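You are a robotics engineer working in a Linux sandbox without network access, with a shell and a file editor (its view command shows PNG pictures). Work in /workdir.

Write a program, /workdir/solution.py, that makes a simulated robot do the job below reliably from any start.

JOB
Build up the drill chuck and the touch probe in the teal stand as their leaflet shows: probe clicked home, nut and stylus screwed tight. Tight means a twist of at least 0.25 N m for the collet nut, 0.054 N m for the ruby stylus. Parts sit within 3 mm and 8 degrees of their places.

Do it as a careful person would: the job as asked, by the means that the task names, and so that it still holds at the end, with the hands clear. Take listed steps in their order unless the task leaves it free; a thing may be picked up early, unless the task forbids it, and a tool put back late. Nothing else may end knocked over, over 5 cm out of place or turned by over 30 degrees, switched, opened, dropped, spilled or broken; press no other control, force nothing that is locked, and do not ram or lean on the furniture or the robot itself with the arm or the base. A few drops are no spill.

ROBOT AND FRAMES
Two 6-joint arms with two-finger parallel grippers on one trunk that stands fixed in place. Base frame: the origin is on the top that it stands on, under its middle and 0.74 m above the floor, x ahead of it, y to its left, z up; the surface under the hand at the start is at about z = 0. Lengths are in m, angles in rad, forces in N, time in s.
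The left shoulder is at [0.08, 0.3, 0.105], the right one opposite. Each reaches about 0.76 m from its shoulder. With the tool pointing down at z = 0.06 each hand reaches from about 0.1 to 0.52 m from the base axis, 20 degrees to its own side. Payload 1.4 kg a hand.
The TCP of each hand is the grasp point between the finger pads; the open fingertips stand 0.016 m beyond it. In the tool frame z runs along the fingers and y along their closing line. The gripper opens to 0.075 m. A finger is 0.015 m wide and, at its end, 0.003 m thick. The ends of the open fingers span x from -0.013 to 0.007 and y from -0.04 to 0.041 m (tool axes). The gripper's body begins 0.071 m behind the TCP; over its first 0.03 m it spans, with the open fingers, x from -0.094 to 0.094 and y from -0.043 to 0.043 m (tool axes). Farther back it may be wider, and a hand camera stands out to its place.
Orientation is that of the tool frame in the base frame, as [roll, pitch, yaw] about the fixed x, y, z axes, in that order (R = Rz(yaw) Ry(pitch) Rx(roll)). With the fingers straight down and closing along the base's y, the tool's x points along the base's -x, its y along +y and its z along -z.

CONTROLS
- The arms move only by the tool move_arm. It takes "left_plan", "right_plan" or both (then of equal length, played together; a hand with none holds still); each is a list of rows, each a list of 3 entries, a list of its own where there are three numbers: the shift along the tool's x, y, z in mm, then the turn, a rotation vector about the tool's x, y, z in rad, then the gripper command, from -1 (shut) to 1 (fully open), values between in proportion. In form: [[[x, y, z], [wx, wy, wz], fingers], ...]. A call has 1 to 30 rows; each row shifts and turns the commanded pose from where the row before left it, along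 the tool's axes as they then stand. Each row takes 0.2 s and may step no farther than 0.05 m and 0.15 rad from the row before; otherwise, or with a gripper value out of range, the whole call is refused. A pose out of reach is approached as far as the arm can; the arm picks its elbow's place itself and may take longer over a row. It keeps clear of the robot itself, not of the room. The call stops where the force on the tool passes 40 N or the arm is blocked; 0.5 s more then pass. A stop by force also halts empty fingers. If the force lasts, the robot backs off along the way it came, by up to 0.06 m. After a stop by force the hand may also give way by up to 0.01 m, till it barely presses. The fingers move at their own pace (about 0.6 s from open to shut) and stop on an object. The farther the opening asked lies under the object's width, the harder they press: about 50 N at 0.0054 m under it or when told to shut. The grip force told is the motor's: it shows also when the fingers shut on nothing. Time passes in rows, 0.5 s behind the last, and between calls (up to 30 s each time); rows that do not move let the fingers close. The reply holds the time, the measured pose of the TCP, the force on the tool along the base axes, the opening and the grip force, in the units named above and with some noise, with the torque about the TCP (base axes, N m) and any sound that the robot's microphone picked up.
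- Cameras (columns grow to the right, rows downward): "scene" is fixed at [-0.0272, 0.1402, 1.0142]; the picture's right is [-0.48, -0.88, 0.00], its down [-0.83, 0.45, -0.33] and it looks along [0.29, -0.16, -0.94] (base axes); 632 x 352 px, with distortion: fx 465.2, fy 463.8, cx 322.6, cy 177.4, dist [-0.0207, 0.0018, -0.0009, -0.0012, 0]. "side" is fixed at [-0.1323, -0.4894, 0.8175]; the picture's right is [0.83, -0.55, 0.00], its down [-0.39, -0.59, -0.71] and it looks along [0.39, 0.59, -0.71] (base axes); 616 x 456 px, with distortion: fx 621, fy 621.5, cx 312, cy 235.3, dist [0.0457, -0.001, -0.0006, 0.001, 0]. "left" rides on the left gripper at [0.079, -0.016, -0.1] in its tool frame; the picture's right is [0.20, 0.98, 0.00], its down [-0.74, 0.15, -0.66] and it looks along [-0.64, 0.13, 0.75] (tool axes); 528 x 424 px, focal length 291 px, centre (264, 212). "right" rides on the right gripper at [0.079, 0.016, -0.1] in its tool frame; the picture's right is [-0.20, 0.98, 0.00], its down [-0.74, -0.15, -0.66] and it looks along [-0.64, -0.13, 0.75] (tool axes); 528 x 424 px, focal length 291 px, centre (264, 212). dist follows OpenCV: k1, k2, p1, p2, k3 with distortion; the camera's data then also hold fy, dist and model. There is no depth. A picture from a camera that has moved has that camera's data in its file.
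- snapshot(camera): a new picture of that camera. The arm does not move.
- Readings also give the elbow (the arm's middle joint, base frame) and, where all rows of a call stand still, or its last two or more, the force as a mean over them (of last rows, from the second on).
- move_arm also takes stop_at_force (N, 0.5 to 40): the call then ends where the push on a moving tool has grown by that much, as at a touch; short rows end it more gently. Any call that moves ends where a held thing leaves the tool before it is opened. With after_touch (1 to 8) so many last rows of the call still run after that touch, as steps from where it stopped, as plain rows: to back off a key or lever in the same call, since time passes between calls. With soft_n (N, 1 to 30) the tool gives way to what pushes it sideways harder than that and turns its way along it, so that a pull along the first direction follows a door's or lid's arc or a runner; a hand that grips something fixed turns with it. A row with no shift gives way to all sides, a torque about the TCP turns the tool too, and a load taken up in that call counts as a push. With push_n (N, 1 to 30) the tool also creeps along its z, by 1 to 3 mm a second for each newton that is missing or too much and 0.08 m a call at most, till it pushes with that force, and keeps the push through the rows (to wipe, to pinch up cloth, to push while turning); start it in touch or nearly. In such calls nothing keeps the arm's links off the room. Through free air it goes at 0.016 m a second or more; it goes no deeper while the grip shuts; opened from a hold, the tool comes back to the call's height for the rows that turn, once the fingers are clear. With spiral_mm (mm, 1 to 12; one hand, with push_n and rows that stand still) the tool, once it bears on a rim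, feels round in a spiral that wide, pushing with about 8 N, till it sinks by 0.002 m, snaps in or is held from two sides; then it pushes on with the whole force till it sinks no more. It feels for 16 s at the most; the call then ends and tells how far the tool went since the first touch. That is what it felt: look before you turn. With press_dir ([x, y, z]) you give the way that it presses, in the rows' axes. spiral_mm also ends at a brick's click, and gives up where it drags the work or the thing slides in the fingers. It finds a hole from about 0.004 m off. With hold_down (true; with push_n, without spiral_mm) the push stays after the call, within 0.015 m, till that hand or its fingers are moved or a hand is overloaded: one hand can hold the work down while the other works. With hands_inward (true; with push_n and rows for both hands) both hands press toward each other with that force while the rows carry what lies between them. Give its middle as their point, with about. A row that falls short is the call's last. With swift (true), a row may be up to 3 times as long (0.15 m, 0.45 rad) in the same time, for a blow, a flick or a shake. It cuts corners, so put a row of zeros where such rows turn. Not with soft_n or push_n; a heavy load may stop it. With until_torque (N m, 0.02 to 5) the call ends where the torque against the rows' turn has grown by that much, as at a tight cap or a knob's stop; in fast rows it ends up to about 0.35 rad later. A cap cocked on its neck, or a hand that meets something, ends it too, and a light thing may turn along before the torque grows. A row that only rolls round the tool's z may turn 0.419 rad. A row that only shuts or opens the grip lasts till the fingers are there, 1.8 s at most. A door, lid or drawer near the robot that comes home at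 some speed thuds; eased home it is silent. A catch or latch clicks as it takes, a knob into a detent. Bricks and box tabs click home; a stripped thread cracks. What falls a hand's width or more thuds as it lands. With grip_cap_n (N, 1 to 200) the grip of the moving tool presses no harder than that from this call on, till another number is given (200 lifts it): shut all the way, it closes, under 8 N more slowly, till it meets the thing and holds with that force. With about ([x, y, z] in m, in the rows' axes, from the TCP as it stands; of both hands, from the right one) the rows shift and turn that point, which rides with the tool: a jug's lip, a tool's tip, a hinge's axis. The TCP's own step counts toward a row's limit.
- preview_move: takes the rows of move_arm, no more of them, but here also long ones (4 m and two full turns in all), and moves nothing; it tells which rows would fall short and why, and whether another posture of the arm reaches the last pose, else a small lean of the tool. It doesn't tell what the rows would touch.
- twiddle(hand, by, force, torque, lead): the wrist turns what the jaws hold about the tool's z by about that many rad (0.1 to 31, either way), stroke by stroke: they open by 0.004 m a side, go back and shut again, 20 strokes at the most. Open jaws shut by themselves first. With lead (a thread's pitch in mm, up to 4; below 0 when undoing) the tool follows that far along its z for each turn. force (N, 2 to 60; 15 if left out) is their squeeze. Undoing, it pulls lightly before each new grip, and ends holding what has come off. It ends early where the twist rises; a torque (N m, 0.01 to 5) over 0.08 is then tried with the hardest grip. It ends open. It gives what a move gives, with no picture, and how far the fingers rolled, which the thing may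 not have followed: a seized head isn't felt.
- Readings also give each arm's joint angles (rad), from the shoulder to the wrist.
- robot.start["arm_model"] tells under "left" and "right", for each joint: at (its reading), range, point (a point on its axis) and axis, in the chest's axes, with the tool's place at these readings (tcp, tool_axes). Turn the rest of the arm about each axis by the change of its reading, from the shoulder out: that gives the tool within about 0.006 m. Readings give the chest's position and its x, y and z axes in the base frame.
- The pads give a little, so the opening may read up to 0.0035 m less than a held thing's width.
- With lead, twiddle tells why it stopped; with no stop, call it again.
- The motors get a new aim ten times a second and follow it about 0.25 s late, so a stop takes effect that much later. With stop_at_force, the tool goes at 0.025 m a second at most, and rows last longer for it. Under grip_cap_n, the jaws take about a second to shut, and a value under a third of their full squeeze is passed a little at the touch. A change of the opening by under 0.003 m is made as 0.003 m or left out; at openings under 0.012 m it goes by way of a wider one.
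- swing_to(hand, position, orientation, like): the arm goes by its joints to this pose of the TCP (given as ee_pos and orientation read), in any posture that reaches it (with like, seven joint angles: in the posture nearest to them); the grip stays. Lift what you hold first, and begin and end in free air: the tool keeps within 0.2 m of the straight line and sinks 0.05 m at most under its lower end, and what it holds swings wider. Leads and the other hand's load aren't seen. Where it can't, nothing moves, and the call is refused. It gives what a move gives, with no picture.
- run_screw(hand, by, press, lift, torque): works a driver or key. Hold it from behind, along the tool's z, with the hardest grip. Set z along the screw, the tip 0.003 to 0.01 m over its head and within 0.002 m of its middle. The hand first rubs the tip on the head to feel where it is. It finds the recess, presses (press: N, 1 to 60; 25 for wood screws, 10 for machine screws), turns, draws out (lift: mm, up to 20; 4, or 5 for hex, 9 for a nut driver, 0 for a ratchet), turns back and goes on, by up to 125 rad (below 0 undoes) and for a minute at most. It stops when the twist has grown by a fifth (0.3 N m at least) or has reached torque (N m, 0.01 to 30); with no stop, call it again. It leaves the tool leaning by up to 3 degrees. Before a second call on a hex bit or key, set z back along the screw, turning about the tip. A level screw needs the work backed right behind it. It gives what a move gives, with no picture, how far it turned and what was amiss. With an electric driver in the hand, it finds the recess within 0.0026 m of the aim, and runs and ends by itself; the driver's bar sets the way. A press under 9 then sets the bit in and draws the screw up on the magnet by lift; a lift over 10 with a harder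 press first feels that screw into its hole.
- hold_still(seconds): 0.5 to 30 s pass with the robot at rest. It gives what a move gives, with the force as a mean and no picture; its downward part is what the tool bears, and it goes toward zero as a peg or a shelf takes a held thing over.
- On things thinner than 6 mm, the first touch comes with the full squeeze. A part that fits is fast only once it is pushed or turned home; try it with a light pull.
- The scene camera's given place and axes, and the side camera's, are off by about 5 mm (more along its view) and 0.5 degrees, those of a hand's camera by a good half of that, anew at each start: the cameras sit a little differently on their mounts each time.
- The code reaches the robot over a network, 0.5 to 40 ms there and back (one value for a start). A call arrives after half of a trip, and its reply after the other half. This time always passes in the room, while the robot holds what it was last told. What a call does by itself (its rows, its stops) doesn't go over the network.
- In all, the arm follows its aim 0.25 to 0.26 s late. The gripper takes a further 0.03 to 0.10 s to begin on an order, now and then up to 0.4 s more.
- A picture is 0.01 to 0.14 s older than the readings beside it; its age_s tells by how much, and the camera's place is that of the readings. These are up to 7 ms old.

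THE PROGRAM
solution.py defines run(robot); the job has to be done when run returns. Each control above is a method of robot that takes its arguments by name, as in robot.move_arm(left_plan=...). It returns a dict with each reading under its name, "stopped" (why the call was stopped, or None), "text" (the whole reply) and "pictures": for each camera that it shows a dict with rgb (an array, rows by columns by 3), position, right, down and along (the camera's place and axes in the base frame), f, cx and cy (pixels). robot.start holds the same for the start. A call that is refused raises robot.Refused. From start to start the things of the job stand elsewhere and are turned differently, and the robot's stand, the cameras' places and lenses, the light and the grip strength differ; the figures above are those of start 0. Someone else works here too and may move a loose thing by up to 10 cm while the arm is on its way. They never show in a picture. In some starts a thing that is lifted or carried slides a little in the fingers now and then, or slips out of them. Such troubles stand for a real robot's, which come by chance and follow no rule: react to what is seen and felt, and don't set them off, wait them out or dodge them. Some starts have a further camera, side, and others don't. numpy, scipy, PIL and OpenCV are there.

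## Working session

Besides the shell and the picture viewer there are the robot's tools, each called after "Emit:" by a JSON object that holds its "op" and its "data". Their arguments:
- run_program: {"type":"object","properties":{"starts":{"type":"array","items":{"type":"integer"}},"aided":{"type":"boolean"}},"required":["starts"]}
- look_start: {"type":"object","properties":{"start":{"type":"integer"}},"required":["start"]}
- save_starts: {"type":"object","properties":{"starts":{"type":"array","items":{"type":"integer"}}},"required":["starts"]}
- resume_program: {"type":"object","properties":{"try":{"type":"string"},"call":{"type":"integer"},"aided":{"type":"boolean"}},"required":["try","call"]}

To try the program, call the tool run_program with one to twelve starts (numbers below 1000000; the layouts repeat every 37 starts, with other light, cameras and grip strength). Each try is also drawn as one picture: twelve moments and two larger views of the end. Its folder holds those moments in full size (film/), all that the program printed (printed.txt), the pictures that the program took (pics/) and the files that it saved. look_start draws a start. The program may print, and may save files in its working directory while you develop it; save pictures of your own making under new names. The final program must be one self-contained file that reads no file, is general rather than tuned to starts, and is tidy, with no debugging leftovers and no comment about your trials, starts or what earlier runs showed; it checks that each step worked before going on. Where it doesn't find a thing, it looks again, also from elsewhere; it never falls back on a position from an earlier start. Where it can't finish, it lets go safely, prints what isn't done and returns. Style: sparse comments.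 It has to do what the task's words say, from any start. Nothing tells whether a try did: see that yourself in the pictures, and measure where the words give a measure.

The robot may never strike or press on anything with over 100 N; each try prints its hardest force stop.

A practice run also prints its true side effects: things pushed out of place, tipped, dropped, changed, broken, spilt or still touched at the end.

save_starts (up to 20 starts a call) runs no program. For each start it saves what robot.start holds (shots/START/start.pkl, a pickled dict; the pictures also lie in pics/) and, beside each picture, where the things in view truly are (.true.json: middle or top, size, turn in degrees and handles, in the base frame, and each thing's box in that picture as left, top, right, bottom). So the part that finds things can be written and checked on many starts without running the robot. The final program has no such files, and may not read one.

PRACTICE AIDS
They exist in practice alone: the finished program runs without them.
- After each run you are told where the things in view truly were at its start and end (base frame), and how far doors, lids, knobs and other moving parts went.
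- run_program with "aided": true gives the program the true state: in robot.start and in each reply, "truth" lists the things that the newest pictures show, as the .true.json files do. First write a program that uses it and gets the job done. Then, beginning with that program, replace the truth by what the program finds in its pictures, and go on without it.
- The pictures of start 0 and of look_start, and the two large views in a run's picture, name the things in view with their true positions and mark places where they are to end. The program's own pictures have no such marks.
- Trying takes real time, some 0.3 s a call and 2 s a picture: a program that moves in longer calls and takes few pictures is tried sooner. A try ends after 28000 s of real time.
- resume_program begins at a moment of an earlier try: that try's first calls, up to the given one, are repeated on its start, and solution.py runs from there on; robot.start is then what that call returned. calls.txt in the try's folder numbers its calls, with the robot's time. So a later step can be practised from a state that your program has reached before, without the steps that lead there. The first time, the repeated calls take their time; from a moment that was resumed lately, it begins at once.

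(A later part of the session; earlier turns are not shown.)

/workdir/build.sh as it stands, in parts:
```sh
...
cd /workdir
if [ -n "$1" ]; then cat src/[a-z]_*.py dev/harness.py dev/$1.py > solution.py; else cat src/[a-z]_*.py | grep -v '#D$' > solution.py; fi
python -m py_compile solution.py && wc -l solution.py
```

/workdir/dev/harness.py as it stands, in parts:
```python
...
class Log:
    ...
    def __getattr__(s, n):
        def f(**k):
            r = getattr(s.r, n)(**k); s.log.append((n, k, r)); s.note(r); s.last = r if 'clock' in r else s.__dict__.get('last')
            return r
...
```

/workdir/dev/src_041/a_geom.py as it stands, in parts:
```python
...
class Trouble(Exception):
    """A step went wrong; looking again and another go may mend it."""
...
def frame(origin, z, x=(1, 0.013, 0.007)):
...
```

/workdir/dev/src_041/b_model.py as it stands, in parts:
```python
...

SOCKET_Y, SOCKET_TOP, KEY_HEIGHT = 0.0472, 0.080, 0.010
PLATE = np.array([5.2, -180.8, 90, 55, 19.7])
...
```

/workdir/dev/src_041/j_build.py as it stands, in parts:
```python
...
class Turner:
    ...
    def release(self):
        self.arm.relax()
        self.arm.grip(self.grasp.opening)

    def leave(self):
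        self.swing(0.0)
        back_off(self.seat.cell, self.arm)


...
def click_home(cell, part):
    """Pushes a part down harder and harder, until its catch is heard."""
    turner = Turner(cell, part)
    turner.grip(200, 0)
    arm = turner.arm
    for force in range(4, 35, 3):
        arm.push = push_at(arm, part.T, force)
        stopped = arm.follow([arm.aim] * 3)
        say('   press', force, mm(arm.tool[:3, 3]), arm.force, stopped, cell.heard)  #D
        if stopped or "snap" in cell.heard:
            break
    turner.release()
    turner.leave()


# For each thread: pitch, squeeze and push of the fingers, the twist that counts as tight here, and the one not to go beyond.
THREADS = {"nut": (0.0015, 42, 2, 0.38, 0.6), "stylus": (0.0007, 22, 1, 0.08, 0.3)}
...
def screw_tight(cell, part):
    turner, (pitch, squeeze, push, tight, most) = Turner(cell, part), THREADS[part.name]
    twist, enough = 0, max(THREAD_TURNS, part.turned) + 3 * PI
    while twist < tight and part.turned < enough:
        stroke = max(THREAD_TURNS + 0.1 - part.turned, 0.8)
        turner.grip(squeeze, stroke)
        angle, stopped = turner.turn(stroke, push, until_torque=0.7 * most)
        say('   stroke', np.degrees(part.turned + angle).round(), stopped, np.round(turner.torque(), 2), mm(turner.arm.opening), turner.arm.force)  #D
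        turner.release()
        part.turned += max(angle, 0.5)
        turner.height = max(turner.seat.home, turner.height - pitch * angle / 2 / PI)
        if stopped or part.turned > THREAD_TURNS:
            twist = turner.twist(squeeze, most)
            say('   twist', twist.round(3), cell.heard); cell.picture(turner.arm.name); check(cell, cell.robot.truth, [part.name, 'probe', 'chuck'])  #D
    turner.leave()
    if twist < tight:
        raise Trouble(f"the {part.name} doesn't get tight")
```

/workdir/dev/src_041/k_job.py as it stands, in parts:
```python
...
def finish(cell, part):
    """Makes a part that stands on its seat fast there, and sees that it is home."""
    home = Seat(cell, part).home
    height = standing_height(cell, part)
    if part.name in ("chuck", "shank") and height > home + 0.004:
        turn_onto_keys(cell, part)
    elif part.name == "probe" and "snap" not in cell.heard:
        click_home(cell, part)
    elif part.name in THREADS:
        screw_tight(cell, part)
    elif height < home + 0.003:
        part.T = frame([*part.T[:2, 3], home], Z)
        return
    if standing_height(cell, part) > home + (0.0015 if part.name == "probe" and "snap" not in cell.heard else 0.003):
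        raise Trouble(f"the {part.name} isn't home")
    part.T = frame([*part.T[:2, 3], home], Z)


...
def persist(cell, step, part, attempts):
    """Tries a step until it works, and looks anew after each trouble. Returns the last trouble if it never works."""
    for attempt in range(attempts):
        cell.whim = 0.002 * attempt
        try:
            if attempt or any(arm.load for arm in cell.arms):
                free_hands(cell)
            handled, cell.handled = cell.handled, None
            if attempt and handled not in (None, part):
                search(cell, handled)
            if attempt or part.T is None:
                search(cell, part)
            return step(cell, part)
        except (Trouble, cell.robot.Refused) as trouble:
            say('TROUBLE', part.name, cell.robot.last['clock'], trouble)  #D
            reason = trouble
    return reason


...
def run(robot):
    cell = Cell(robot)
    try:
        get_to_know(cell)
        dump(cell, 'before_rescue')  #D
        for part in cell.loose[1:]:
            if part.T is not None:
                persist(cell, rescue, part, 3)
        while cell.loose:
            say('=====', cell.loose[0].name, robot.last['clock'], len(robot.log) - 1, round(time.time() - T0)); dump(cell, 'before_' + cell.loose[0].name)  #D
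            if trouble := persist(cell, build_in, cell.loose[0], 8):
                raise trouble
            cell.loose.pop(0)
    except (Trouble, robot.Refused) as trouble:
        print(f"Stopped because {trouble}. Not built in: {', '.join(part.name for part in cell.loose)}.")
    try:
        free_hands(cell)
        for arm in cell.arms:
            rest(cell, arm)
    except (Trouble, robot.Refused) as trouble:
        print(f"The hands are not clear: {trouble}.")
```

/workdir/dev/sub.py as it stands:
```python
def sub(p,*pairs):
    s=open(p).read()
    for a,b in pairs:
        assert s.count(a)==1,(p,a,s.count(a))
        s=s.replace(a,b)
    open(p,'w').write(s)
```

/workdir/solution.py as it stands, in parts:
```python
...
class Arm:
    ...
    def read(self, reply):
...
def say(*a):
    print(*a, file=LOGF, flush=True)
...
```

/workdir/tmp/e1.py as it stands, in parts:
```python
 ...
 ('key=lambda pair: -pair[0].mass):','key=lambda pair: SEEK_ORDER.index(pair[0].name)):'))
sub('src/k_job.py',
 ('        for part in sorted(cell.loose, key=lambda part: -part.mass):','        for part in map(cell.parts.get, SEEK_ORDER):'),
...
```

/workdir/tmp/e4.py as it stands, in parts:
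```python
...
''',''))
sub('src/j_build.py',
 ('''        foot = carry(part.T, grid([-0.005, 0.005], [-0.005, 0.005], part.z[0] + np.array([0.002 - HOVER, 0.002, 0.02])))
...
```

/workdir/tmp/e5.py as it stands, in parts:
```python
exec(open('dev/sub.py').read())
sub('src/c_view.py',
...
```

```bash
cd /workdir && python - <<'E'
exec(open('dev/sub.py').read())
sub('src/k_job.py',
("""        except (Trouble, cell.robot.Refused) as trouble:
            say('TROUBLE', part.name, cell.robot.last['clock'], trouble)  #D
""","""        except (Trouble, ValueError, cell.robot.Refused) as trouble:
            say('TROUBLE', part.name, cell.robot.last['clock'], trouble, '' if isinstance(trouble, Trouble) else traceback.format_exc())  #D
"""),
("""    except (Trouble, robot.Refused) as trouble:
        print(f"Stopped""","""    except (Trouble, ValueError, robot.Refused) as trouble:
        print(f"Stopped"""),
("""    except (Trouble, robot.Refused) as trouble:
        print(f"The hands""","""    except (Trouble, ValueError, robot.Refused) as trouble:
        print(f"The hands"""))
E
./build.sh; python -m pyflakes solution.py 2>&1 | head; python - <<'E'
import ast,re,collections
src=open('/workdir/solution.py').read();t=ast.parse(src)
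names=collections.Counter(re.findall(r'[A-Za-z_][A-Za-z_0-9]*',src))
print('once:',[n.name for n in ast.walk(t) if isinstance(n,(ast.FunctionDef,ast.ClassDef)) and names[n.name]==1])
for f in ast.walk(t):
    if isinstance(f,ast.FunctionDef):
        st={n.id for n in ast.walk(f) if isinstance(n,ast.Name) and isinstance(n.ctx,ast.Store)}|{a.arg for a in f.args.args}
        ld={n.id for n in ast.walk(f) if isinstance(n,ast.Name) and isinstance(n.ctx,ast.Load)}
        u=st-ld-{'_','self'}
        if u: print(f.name,u)
g={n.id for s in t.body if isinstance(s,ast.Assign) for n in ast.walk(s) if isinstance(n,ast.Name) and isinstance(n.ctx,ast.Store)}
print('globals once',[n for n in g if names[n]==1])
at=collections.Counter(n.attr for n in ast.walk(t) if isinstance(n,ast.Attribute) and isinstance(n.ctx,ast.Load))
print('attrs unused',{n.attr for n in ast.walk(t) if isinstance(n,ast.Attribute) and isinstance(n.ctx,ast.Store) and not at[n.attr]})
import builtins
allst={n.id for n in ast.walk(t) if isinstance(n,ast.Name) and isinstance(n.ctx,ast.Store)}|{n.name for n in ast.walk(t) if isinstance(n,(ast.FunctionDef,ast.ClassDef))}|{n.arg for n in ast.walk(t) if isinstance(n,ast.arg)}|set(dir(builtins))|{'cv2','np','inv','norm','Rotation','trouble'}
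print('undefined',{n.id for n in ast.walk(t) if isinstance(n,ast.Name)}-allst)
print(max(map(len,src.splitlines())),sum(len(l)>135 for l in src.splitlines()))
E
grep -nE "say\(|keep\(|check\(cell|dump\(|truth|#D" solution.py
```

```text
2144 solution.py
python3.13: No module named pyflakes
once: ['run']
edges {'eye'}
globals once ['SOCKET_TOP', 'KEY_HEIGHT']
attrs unused set()
undefined set()
142 6
```

```bash
cd /workdir && sed -i 's/^SOCKET_Y, SOCKET_TOP, KEY_HEIGHT = 0.0472, 0.080, 0.010/SOCKET_Y = 0.0472/' src/b_model.py && ./build.sh && cp solution.py dev/final_042.py && rm -rf dev/src_042 && cp -r src dev/src_042 && df -h /workdir | tail -1
```

```text
2144 solution.py
/dev/vda        252G   12G   70G  15% /
```

Emit:
{"op": "run_program", "data": {"starts": [99,101,106,98,95,77,79,82]}}

```text
start 99: the program ran to its end; ended at 1359 s after 934 calls; force stops 0; side effects: none; picture: runs/042_start99/film.png
truly, at the start (base frame, m): collet chuck middle [0.223, 0.311, 0.022], turned 18.0 degrees; gold collet middle [0.116, -0.233, 0.016], turned 11.0 degrees; twist drill middle [0.199, -0.14, 0.052], turned -90.0 degrees; probe shank middle [0.397, -0.038, 0.023], turned 173.0 degrees; collet nut middle [0.262, -0.097, 0.032], turned -91.0 degrees; touch probe middle [0.132, 0.095, 0.02], turned 91.0 degrees; ruby stylus middle [0.261, -0.14, 0.047], turned -90.0 degrees; aluminium billet middle [0.301, -0.3, 0.018], turned -2.0 degrees; brass wedge middle [0.303, -0.219, 0.016], turned -87.0 degrees; leaflet middle [0.514, -0.48, 0.133], turned -90.0 degrees; fixed jaw middle [0.21, -0.302, 0.011], turned -92.0 degrees; sliding jaw middle [0.21, -0.238, 0.011], turned -92.0 degrees; leaflet middle [0.493, 0.129, 0.133], turned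 -83.0 degrees; aluminium billet middle [0.301, -0.66, 0.018], turned 2.0 degrees; fixed jaw middle [0.21, -0.658, 0.011], turned 92.0 degrees
truly, at the end (base frame, m): collet chuck middle [0.257, 0.117, 0.071], turned -92.0 degrees; twist drill middle [0.257, 0.117, 0.156], turned -80.0 degrees; probe shank middle [0.257, 0.023, 0.064], turned -92.0 degrees; collet nut middle [0.257, 0.117, 0.133], turned -108.0 degrees; touch probe middle [0.257, 0.023, 0.132], turned 153.0 degrees; ruby stylus middle [0.257, 0.023, 0.187], turned -129.0 degrees; fixed jaw middle [0.21, -0.302, 0.011], turned -92.0 degrees; aluminium billet middle [0.301, -0.3, 0.018], turned -2.0 degrees; sliding jaw middle [0.21, -0.238, 0.011], turned -92.0 degrees; brass wedge middle [0.303, -0.219, 0.016], turned -87.0 degrees; leaflet middle [0.514, -0.48, 0.133], turned -90.0 degrees; fixed jaw middle [0.21, -0.658, 0.011], turned 92.0 degrees; aluminium billet middle [0.301, -0.66, 0.018], turned 2.0 degrees; sliding jaw middle [0.21, -0.722, 0.011], turned 92.0 degrees

start 101: the program ran to its end; ended at 1480 s after 1019 calls; force stops 0; side effects: none; picture: runs/042_start101/film.png
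truly, at the start (base frame, m): collet chuck middle [0.357, 0.091, 0.022], turned -37.0 degrees; gold collet middle [0.114, 0.151, 0.016], turned 67.0 degrees; twist drill middle [0.199, -0.19, 0.052], turned -90.0 degrees; probe shank middle [0.375, 0.255, 0.02], turned 9.0 degrees; collet nut middle [0.269, -0.144, 0.032], turned -86.0 degrees; touch probe middle [0.382, -0.183, 0.02], turned 107.0 degrees; ruby stylus middle [0.261, -0.19, 0.047], turned -90.0 degrees; brass wedge middle [0.303, -0.269, 0.016], turned -87.0 degrees; aluminium billet middle [0.301, -0.35, 0.018], turned -2.0 degrees; sliding jaw middle [0.21, -0.288, 0.011], turned -92.0 degrees; fixed jaw middle [0.21, -0.352, 0.011], turned -92.0 degrees; leaflet middle [0.514, -0.53, 0.133], turned -90.0 degrees; leaflet middle [0.514, 0.02, 0.133], turned -90.0 degrees; aluminium billet middle [0.301, -0.71, 0.018], turned 2.0 degrees
truly, at the end (base frame, m): collet chuck middle [0.257, 0.067, 0.071], turned -92.0 degrees; gold collet middle [0.257, 0.067, 0.124], turned 31.0 degrees; twist drill middle [0.257, 0.067, 0.156], turned -50.0 degrees; probe shank middle [0.257, -0.027, 0.064], turned -92.0 degrees; collet nut middle [0.257, 0.067, 0.133], turned -156.0 degrees; touch probe middle [0.257, -0.027, 0.132], turned 146.0 degrees; ruby stylus middle [0.257, -0.027, 0.187], turned -134.0 degrees; fixed jaw middle [0.21, -0.352, 0.011], turned -92.0 degrees; aluminium billet middle [0.301, -0.35, 0.018], turned -2.0 degrees; sliding jaw middle [0.21, -0.288, 0.011], turned -92.0 degrees; brass wedge middle [0.303, -0.269, 0.016], turned -87.0 degrees; leaflet middle [0.514, -0.53, 0.133], turned -90.0 degrees; fixed jaw middle [0.21, -0.708, 0.011], turned 92.0 degrees; aluminium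 billet middle [0.301, -0.71, 0.018], turned 2.0 degrees; sliding jaw middle [0.21, -0.772, 0.011], turned 92.0 degrees

start 106: the program ran to its end; ended at 1476 s after 962 calls; force stops 0; side effects: none; picture: runs/042_start106/film.png
truly, at the start (base frame, m): collet chuck middle [0.125, 0.088, 0.022], turned -87.0 degrees; gold collet middle [-0.003, -0.149, 0.016], turned 125.0 degrees; twist drill middle [0.199, -0.14, 0.052], turned -90.0 degrees; probe shank middle [0.332, 0.101, 0.022], turned -100.0 degrees; collet nut middle [0.247, -0.089, 0.032], turned -90.0 degrees; touch probe middle [0.094, -0.053, 0.02], turned -74.0 degrees; ruby stylus middle [0.261, -0.14, 0.047], turned -90.0 degrees; aluminium billet middle [0.301, -0.3, 0.018], turned -2.0 degrees; brass wedge middle [0.303, -0.219, 0.016], turned -87.0 degrees; leaflet middle [0.514, -0.48, 0.133], turned -90.0 degrees; fixed jaw middle [0.21, -0.302, 0.011], turned -92.0 degrees; sliding jaw middle [0.21, -0.238, 0.011], turned -92.0 degrees; leaflet middle [0.516, 0.0, 0.133], turned -88.0 degrees; aluminium billet middle [0.301, -0.66, 0.018], turned 2.0 degrees; fixed jaw middle [0.21, -0.658, 0.011], turned 92.0 degrees
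truly, at the end (base frame, m): collet chuck middle [0.257, 0.117, 0.071], turned -92.0 degrees; gold collet middle [0.257, 0.117, 0.124], turned 124.0 degrees; twist drill middle [0.257, 0.117, 0.156], turned -71.0 degrees; probe shank middle [0.257, 0.023, 0.064], turned 88.0 degrees; collet nut middle [0.257, 0.117, 0.133], turned -103.0 degrees; touch probe middle [0.257, 0.023, 0.132], turned 133.0 degrees; ruby stylus middle [0.257, 0.023, 0.187], turned -18.0 degrees; fixed jaw middle [0.21, -0.302, 0.011], turned -92.0 degrees; aluminium billet middle [0.301, -0.3, 0.018], turned -2.0 degrees; sliding jaw middle [0.21, -0.238, 0.011], turned -92.0 degrees; brass wedge middle [0.303, -0.219, 0.016], turned -87.0 degrees; fixed jaw middle [0.21, -0.658, 0.011], turned 92.0 degrees; leaflet middle [0.514, -0.48, 0.133], turned -90.0 degrees; aluminium billet middle [0.301, -0.66, 0.018], turned 2.0 degrees; sliding jaw middle [0.21, -0.722, 0.011], turned 92.0 degrees

start 98: the program ran to its end; ended at 1458 s after 989 calls; force stops 0; side effects: none; picture: runs/042_start98/film.png
truly, at the start (base frame, m): collet chuck middle [0.117, 0.165, 0.022], turned 16.0 degrees; gold collet middle [0.093, -0.032, 0.016], turned -109.0 degrees; twist drill middle [0.199, -0.19, 0.052], turned -90.0 degrees; probe shank middle [0.342, -0.074, 0.018], turned -45.0 degrees; collet nut middle [0.259, -0.134, 0.032], turned -91.0 degrees; touch probe middle [0.119, 0.002, 0.02], turned -16.0 degrees; ruby stylus middle [0.261, -0.19, 0.047], turned -90.0 degrees; brass wedge middle [0.303, -0.269, 0.016], turned -87.0 degrees; aluminium billet middle [0.301, -0.35, 0.018], turned -2.0 degrees; sliding jaw middle [0.21, -0.288, 0.011], turned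 -92.0 degrees; fixed jaw middle [0.21, -0.352, 0.011], turned -92.0 degrees; leaflet middle [0.514, -0.53, 0.133], turned -90.0 degrees; leaflet middle [0.514, 0.02, 0.133], turned -90.0 degrees; aluminium billet middle [0.301, -0.71, 0.018], turned 2.0 degrees
truly, at the end (base frame, m): collet chuck middle [0.257, 0.067, 0.071], turned -92.0 degrees; twist drill middle [0.257, 0.067, 0.156], turned -51.0 degrees; probe shank middle [0.257, -0.027, 0.064], turned -92.0 degrees; collet nut middle [0.257, 0.067, 0.133], turned -116.0 degrees; touch probe middle [0.257, -0.027, 0.132], turned -41.0 degrees; ruby stylus middle [0.257, -0.027, 0.187], turned -138.0 degrees; fixed jaw middle [0.21, -0.352, 0.011], turned -92.0 degrees; aluminium billet middle [0.301, -0.35, 0.018], turned -2.0 degrees; sliding jaw middle [0.21, -0.288, 0.011], turned -92.0 degrees; brass wedge middle [0.303, -0.269, 0.016], turned -87.0 degrees; leaflet middle [0.514, -0.53, 0.133], turned -90.0 degrees; fixed jaw middle [0.21, -0.708, 0.011], turned 92.0 degrees; aluminium billet middle [0.301, -0.71, 0.018], turned 2.0 degrees; sliding jaw middle [0.21, -0.772, 0.011], turned 92.0 degrees

start 95: the program ran to its end; ended at 1438 s after 952 calls; force stops 0; side effects: none; picture: runs/042_start95/film.png
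truly, at the start (base frame, m): collet chuck middle [0.333, 0.178, 0.022], turned 159.0 degrees; gold collet middle [0.053, 0.101, 0.016], turned -83.0 degrees; twist drill middle [0.199, -0.14, 0.052], turned -90.0 degrees; probe shank middle [0.176, 0.047, 0.02], turned -91.0 degrees; collet nut middle [0.251, -0.093, 0.032], turned -84.0 degrees; touch probe middle [0.026, -0.114, 0.02], turned 154.0 degrees; ruby stylus middle [0.261, -0.14, 0.047], turned -90.0 degrees; aluminium billet middle [0.301, -0.3, 0.018], turned -2.0 degrees; brass wedge middle [0.303, -0.219, 0.016], turned -87.0 degrees; leaflet middle [0.514, -0.48, 0.133], turned -90.0 degrees; fixed jaw middle [0.21, -0.302, 0.011], turned -92.0 degrees; sliding jaw middle [0.21, -0.238, 0.011], turned -92.0 degrees; leaflet middle [0.522, 0.073, 0.133], turned -90.0 degrees; aluminium billet middle [0.301, -0.66, 0.018], turned 2.0 degrees; fixed jaw middle [0.21, -0.658, 0.011], turned 92.0 degrees
truly, at the end (base frame, m): collet chuck middle [0.257, 0.117, 0.071], turned -92.0 degrees; twist drill middle [0.257, 0.117, 0.156], turned -70.0 degrees; probe shank middle [0.257, 0.023, 0.064], turned -92.0 degrees; collet nut middle [0.257, 0.117, 0.133], turned -87.0 degrees; touch probe middle [0.257, 0.023, 0.132], turned 110.0 degrees; ruby stylus middle [0.257, 0.023, 0.187], turned -129.0 degrees; fixed jaw middle [0.21, -0.302, 0.011], turned -92.0 degrees; aluminium billet middle [0.301, -0.3, 0.018], turned -2.0 degrees; sliding jaw middle [0.21, -0.238, 0.011], turned -92.0 degrees; brass wedge middle [0.303, -0.219, 0.016], turned -87.0 degrees; fixed jaw middle [0.21, -0.658, 0.011], turned 92.0 degrees; leaflet middle [0.514, -0.48, 0.133], turned -90.0 degrees; aluminium billet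 middle [0.301, -0.66, 0.018], turned 2.0 degrees; sliding jaw middle [0.21, -0.722, 0.011], turned 92.0 degrees

start 77: the program ran to its end; ended at 1501 s after 973 calls; force stops 1, the hardest at 40 N; side effects: none; picture: runs/042_start77/film.png
truly, at the start (base frame, m): collet chuck middle [0.122, 0.168, 0.019], turned 24.0 degrees; gold collet middle [0.375, 0.179, 0.016], turned 25.0 degrees; twist drill middle [0.199, -0.14, 0.052], turned -90.0 degrees; probe shank middle [0.169, 0.11, 0.02], turned -62.0 degrees; collet nut middle [0.254, -0.084, 0.032], turned -82.0 degrees; touch probe middle [0.351, -0.027, 0.02], turned -49.0 degrees; ruby stylus middle [0.261, -0.14, 0.047], turned -90.0 degrees; aluminium billet middle [0.301, -0.3, 0.018], turned -2.0 degrees; brass wedge middle [0.303, -0.219, 0.016], turned -87.0 degrees; leaflet middle [0.517, 0.14, 0.133], turned -88.0 degrees; leaflet middle [0.514, -0.48, 0.133], turned -90.0 degrees; fixed jaw middle [0.21, -0.302, 0.011], turned -92.0 degrees; sliding jaw middle [0.21, -0.238, 0.011], turned -92.0 degrees; aluminium billet middle [0.301, -0.66, 0.018], turned 2.0 degrees; fixed jaw middle [0.21, -0.658, 0.011], turned 92.0 degrees
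truly, at the end (base frame, m): collet chuck middle [0.257, 0.117, 0.071], turned 88.0 degrees; gold collet middle [0.257, 0.117, 0.124], turned -32.0 degrees; twist drill middle [0.257, 0.117, 0.156], turned -79.0 degrees; probe shank middle [0.257, 0.023, 0.064], turned -92.0 degrees; collet nut middle [0.257, 0.117, 0.133], turned -111.0 degrees; touch probe middle [0.257, 0.023, 0.132], turned 139.0 degrees; ruby stylus middle [0.257, 0.023, 0.187], turned -18.0 degrees; fixed jaw middle [0.21, -0.302, 0.011], turned -92.0 degrees; aluminium billet middle [0.301, -0.3, 0.018], turned -2.0 degrees; sliding jaw middle [0.21, -0.238, 0.011], turned -92.0 degrees; brass wedge middle [0.303, -0.219, 0.016], turned -87.0 degrees; fixed jaw middle [0.21, -0.658, 0.011], turned 92.0 degrees; leaflet middle [0.514, -0.48, 0.133], turned -90.0 degrees; aluminium billet middle [0.301, -0.66, 0.018], turned 2.0 degrees; sliding jaw middle [0.21, -0.722, 0.011], turned 92.0 degrees

start 79: the program ran to its end; ended at 1584 s after 1118 calls; force stops 0; side effects: none; picture: runs/042_start79/film.png
truly, at the start (base frame, m): collet chuck middle [0.349, 0.193, 0.023], turned -117.0 degrees; gold collet middle [0.364, 0.098, 0.016], turned -148.0 degrees; twist drill middle [0.199, -0.04, 0.052], turned -90.0 degrees; probe shank middle [0.226, 0.419, 0.02], turned 169.0 degrees; collet nut middle [0.253, 0.017, 0.032], turned -91.0 degrees; touch probe middle [0.163, 0.204, 0.02], turned 5.0 degrees; ruby stylus middle [0.261, -0.04, 0.047], turned -90.0 degrees; leaflet middle [0.512, 0.235, 0.133], turned -86.0 degrees; leaflet middle [0.514, -0.38, 0.133], turned -90.0 degrees; aluminium billet middle [0.301, -0.2, 0.018], turned -2.0 degrees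; brass wedge middle [0.303, -0.119, 0.016], turned -87.0 degrees; fixed jaw middle [0.21, -0.202, 0.011], turned -92.0 degrees; sliding jaw middle [0.21, -0.138, 0.011], turned -92.0 degrees; fixed jaw middle [0.21, -0.558, 0.011], turned 92.0 degrees; sliding jaw middle [0.21, -0.622, 0.011], turned 92.0 degrees
truly, at the end (base frame, m): collet chuck middle [0.257, 0.217, 0.071], turned 88.0 degrees; gold collet middle [0.257, 0.217, 0.124], turned 175.0 degrees; twist drill middle [0.257, 0.217, 0.156], turned -29.0 degrees; probe shank middle [0.257, 0.123, 0.064], turned -92.0 degrees; collet nut middle [0.257, 0.217, 0.133], turned -116.0 degrees; touch probe middle [0.257, 0.123, 0.132], turned 109.0 degrees; ruby stylus middle [0.257, 0.123, 0.187], turned -109.0 degrees; fixed jaw middle [0.21, -0.558, 0.011], turned 92.0 degrees; aluminium billet middle [0.301, -0.56, 0.018], turned 2.0 degrees; sliding jaw middle [0.21, -0.622, 0.011], turned 92.0 degrees; fixed jaw middle [0.21, -0.202, 0.011], turned -92.0 degrees; leaflet middle [0.514, -0.38, 0.133], turned -90.0 degrees; aluminium billet middle [0.301, -0.2, 0.018], turned -2.0 degrees; sliding jaw middle [0.21, -0.138, 0.011], turned -92.0 degrees; leaflet middle [0.512, 0.235, 0.133], turned -86.0 degrees; brass wedge middle [0.303, -0.119, 0.016], turned -87.0 degrees

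start 82: the program ran to its end; ended at 1396 s after 942 calls; force stops 0; side effects: none; picture: runs/042_start82/film.png
truly, at the start (base frame, m): collet chuck middle [0.155, 0.19, 0.022], turned -98.0 degrees; gold collet middle [0.371, -0.157, 0.016], turned -30.0 degrees; twist drill middle [0.199, -0.24, 0.052], turned -90.0 degrees; probe shank middle [0.161, 0.052, 0.02], turned -125.0 degrees; collet nut middle [0.259, -0.181, 0.032], turned -83.0 degrees; touch probe middle [0.352, -0.074, 0.02], turned -120.0 degrees; ruby stylus middle [0.261, -0.24, 0.047], turned -90.0 degrees; brass wedge middle [0.303, -0.319, 0.016], turned -87.0 degrees; aluminium billet middle [0.301, -0.4, 0.018], turned -2.0 degrees; sliding jaw middle [0.21, -0.338, 0.011], turned -92.0 degrees; fixed jaw middle [0.21, -0.402, 0.011], turned -92.0 degrees; leaflet middle [0.516, -0.052, 0.133], turned -92.0 degrees; leaflet middle [0.514, -0.58, 0.133], turned -90.0 degrees
truly, at the end (base frame, m): collet chuck middle [0.257, 0.017, 0.071], turned -92.0 degrees; gold collet middle [0.257, 0.017, 0.124], turned 28.0 degrees; twist drill middle [0.257, 0.017, 0.156], turned -20.0 degrees; probe shank middle [0.257, -0.077, 0.064], turned -92.0 degrees; collet nut middle [0.257, 0.017, 0.133], turned -39.0 degrees; touch probe middle [0.257, -0.077, 0.132], turned 127.0 degrees; ruby stylus middle [0.257, -0.077, 0.187], turned -93.0 degrees; fixed jaw middle [0.21, -0.402, 0.011], turned -92.0 degrees; aluminium billet middle [0.301, -0.4, 0.018], turned -2.0 degrees; sliding jaw middle [0.21, -0.338, 0.011], turned -92.0 degrees; brass wedge middle [0.303, -0.319, 0.016], turned -87.0 degrees; leaflet middle [0.514, -0.58, 0.133], turned -90.0 degrees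; fixed jaw middle [0.21, -0.758, 0.011], turned 92.0 degrees; aluminium billet middle [0.301, -0.76, 0.018], turned 2.0 degrees
```

```bash
cd /workdir; for d in runs/042_*; do echo $d $(cat $d/printed.txt); done; grep -v -E "move_arm$|snapshot$|hold_still$|preview_move$" runs/042_start77/calls.txt | head; ls runs/042_start77 runs/042_start77/film; ls runs/042_start77/pics | wc -l
```

```text
runs/042_start101
runs/042_start106
runs/042_start77
runs/042_start79
runs/042_start82
runs/042_start95
runs/042_start98
runs/042_start99
runs/042_start77:
calls.txt
film
film.png
pics
printed.txt
solution.py

runs/042_start77/film:
00_0s.png
01_43s.png
02_99s.png
03_190s.png
04_275s.png
05_393s.png
06_516s.png
07_713s.png
08_929s.png
09_1141s.png
10_1342s.png
11_1501s.png
220
```

View /workdir/runs/042_start77/film.png

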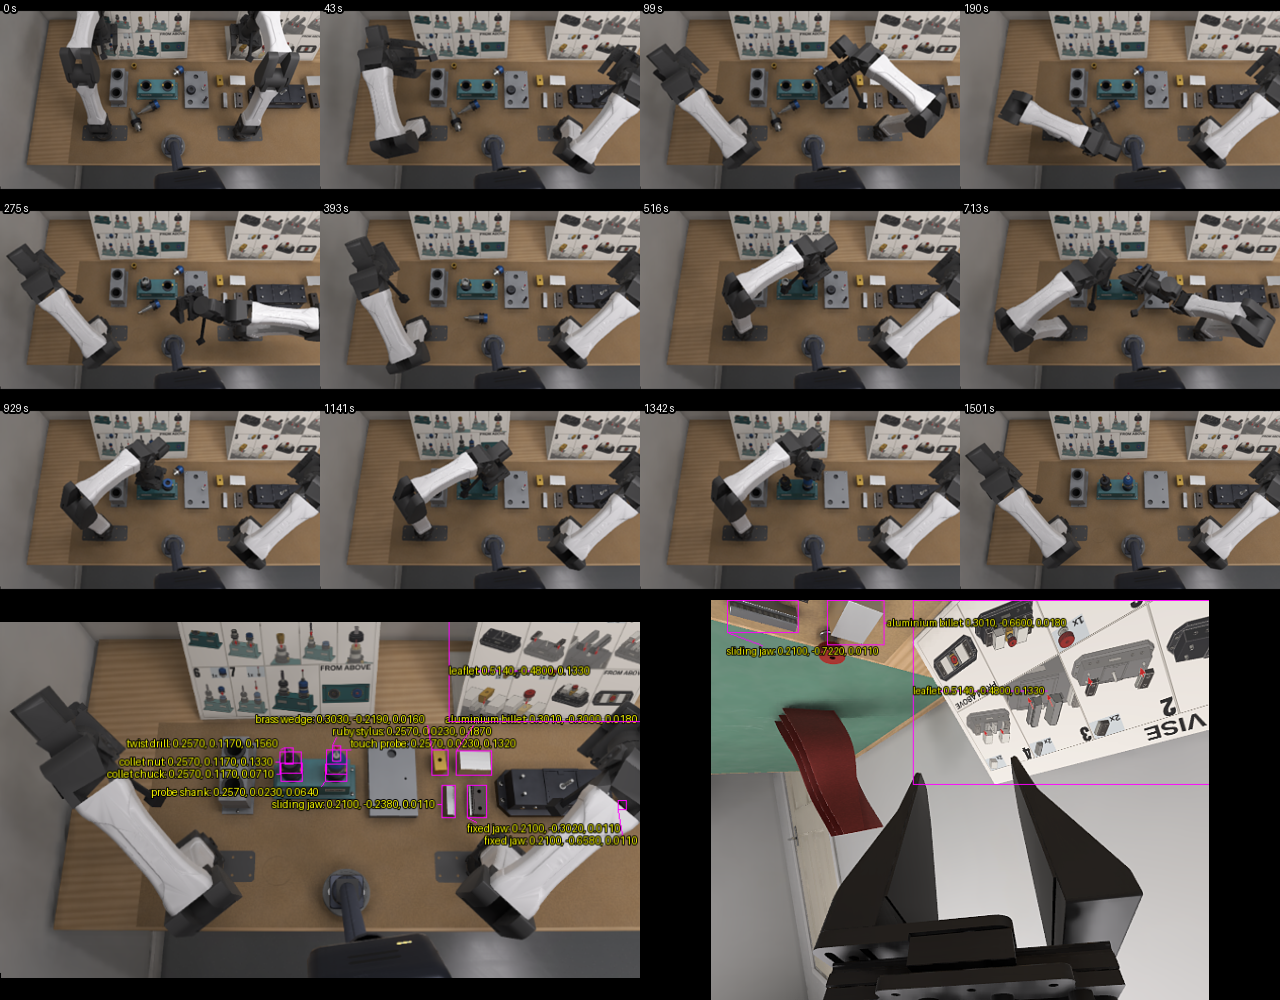

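```bash
cd /workdir && python - <<'E'
exec(open('dev/sub.py').read())
sub('src/k_job.py',
("""            reason = trouble
""","""            print(f"Trouble with the {part.name}: {trouble}.")
            reason = trouble
"""),
("""    elif height < home + 0.003:
        part.T = frame([*part.T[:2, 3], home], Z)
        return
""","""    elif height < home + 0.003:
        part.T = frame([*part.T[:2, 3], home], Z)
        return
"""),
("""            cell.loose.pop(0)
""","""            print(f"The {cell.loose.pop(0).name} is built in.")
"""))
sub('src/j_build.py',
("""        raise Trouble(f"the {part.name} doesn't get tight")
""","""        raise Trouble(f"the {part.name} doesn't get tight")
    print(f"The {part.name} holds a twist of {twist:.2f} N m.")
"""),
("""        if stopped or "snap" in cell.heard:
            break
    turner.release()
    turner.leave()
""","""        if stopped or "snap" in cell.heard:
            break
    turner.release()
    turner.leave()
    if "snap" in cell.heard:
        print(f"The {part.name} clicked.")
"""))
sub('dev/harness.py',("r = getattr(s.r, n)(**k); s.log.append((n, k, r));","r = getattr(s.r, n)(**k); s.log.append((n, k, r)); r.get('stopped') and say('   STOP', len(s.log) - 1, r['stopped']);"))
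E
./build.sh x0
```

```text
2270 solution.py
```

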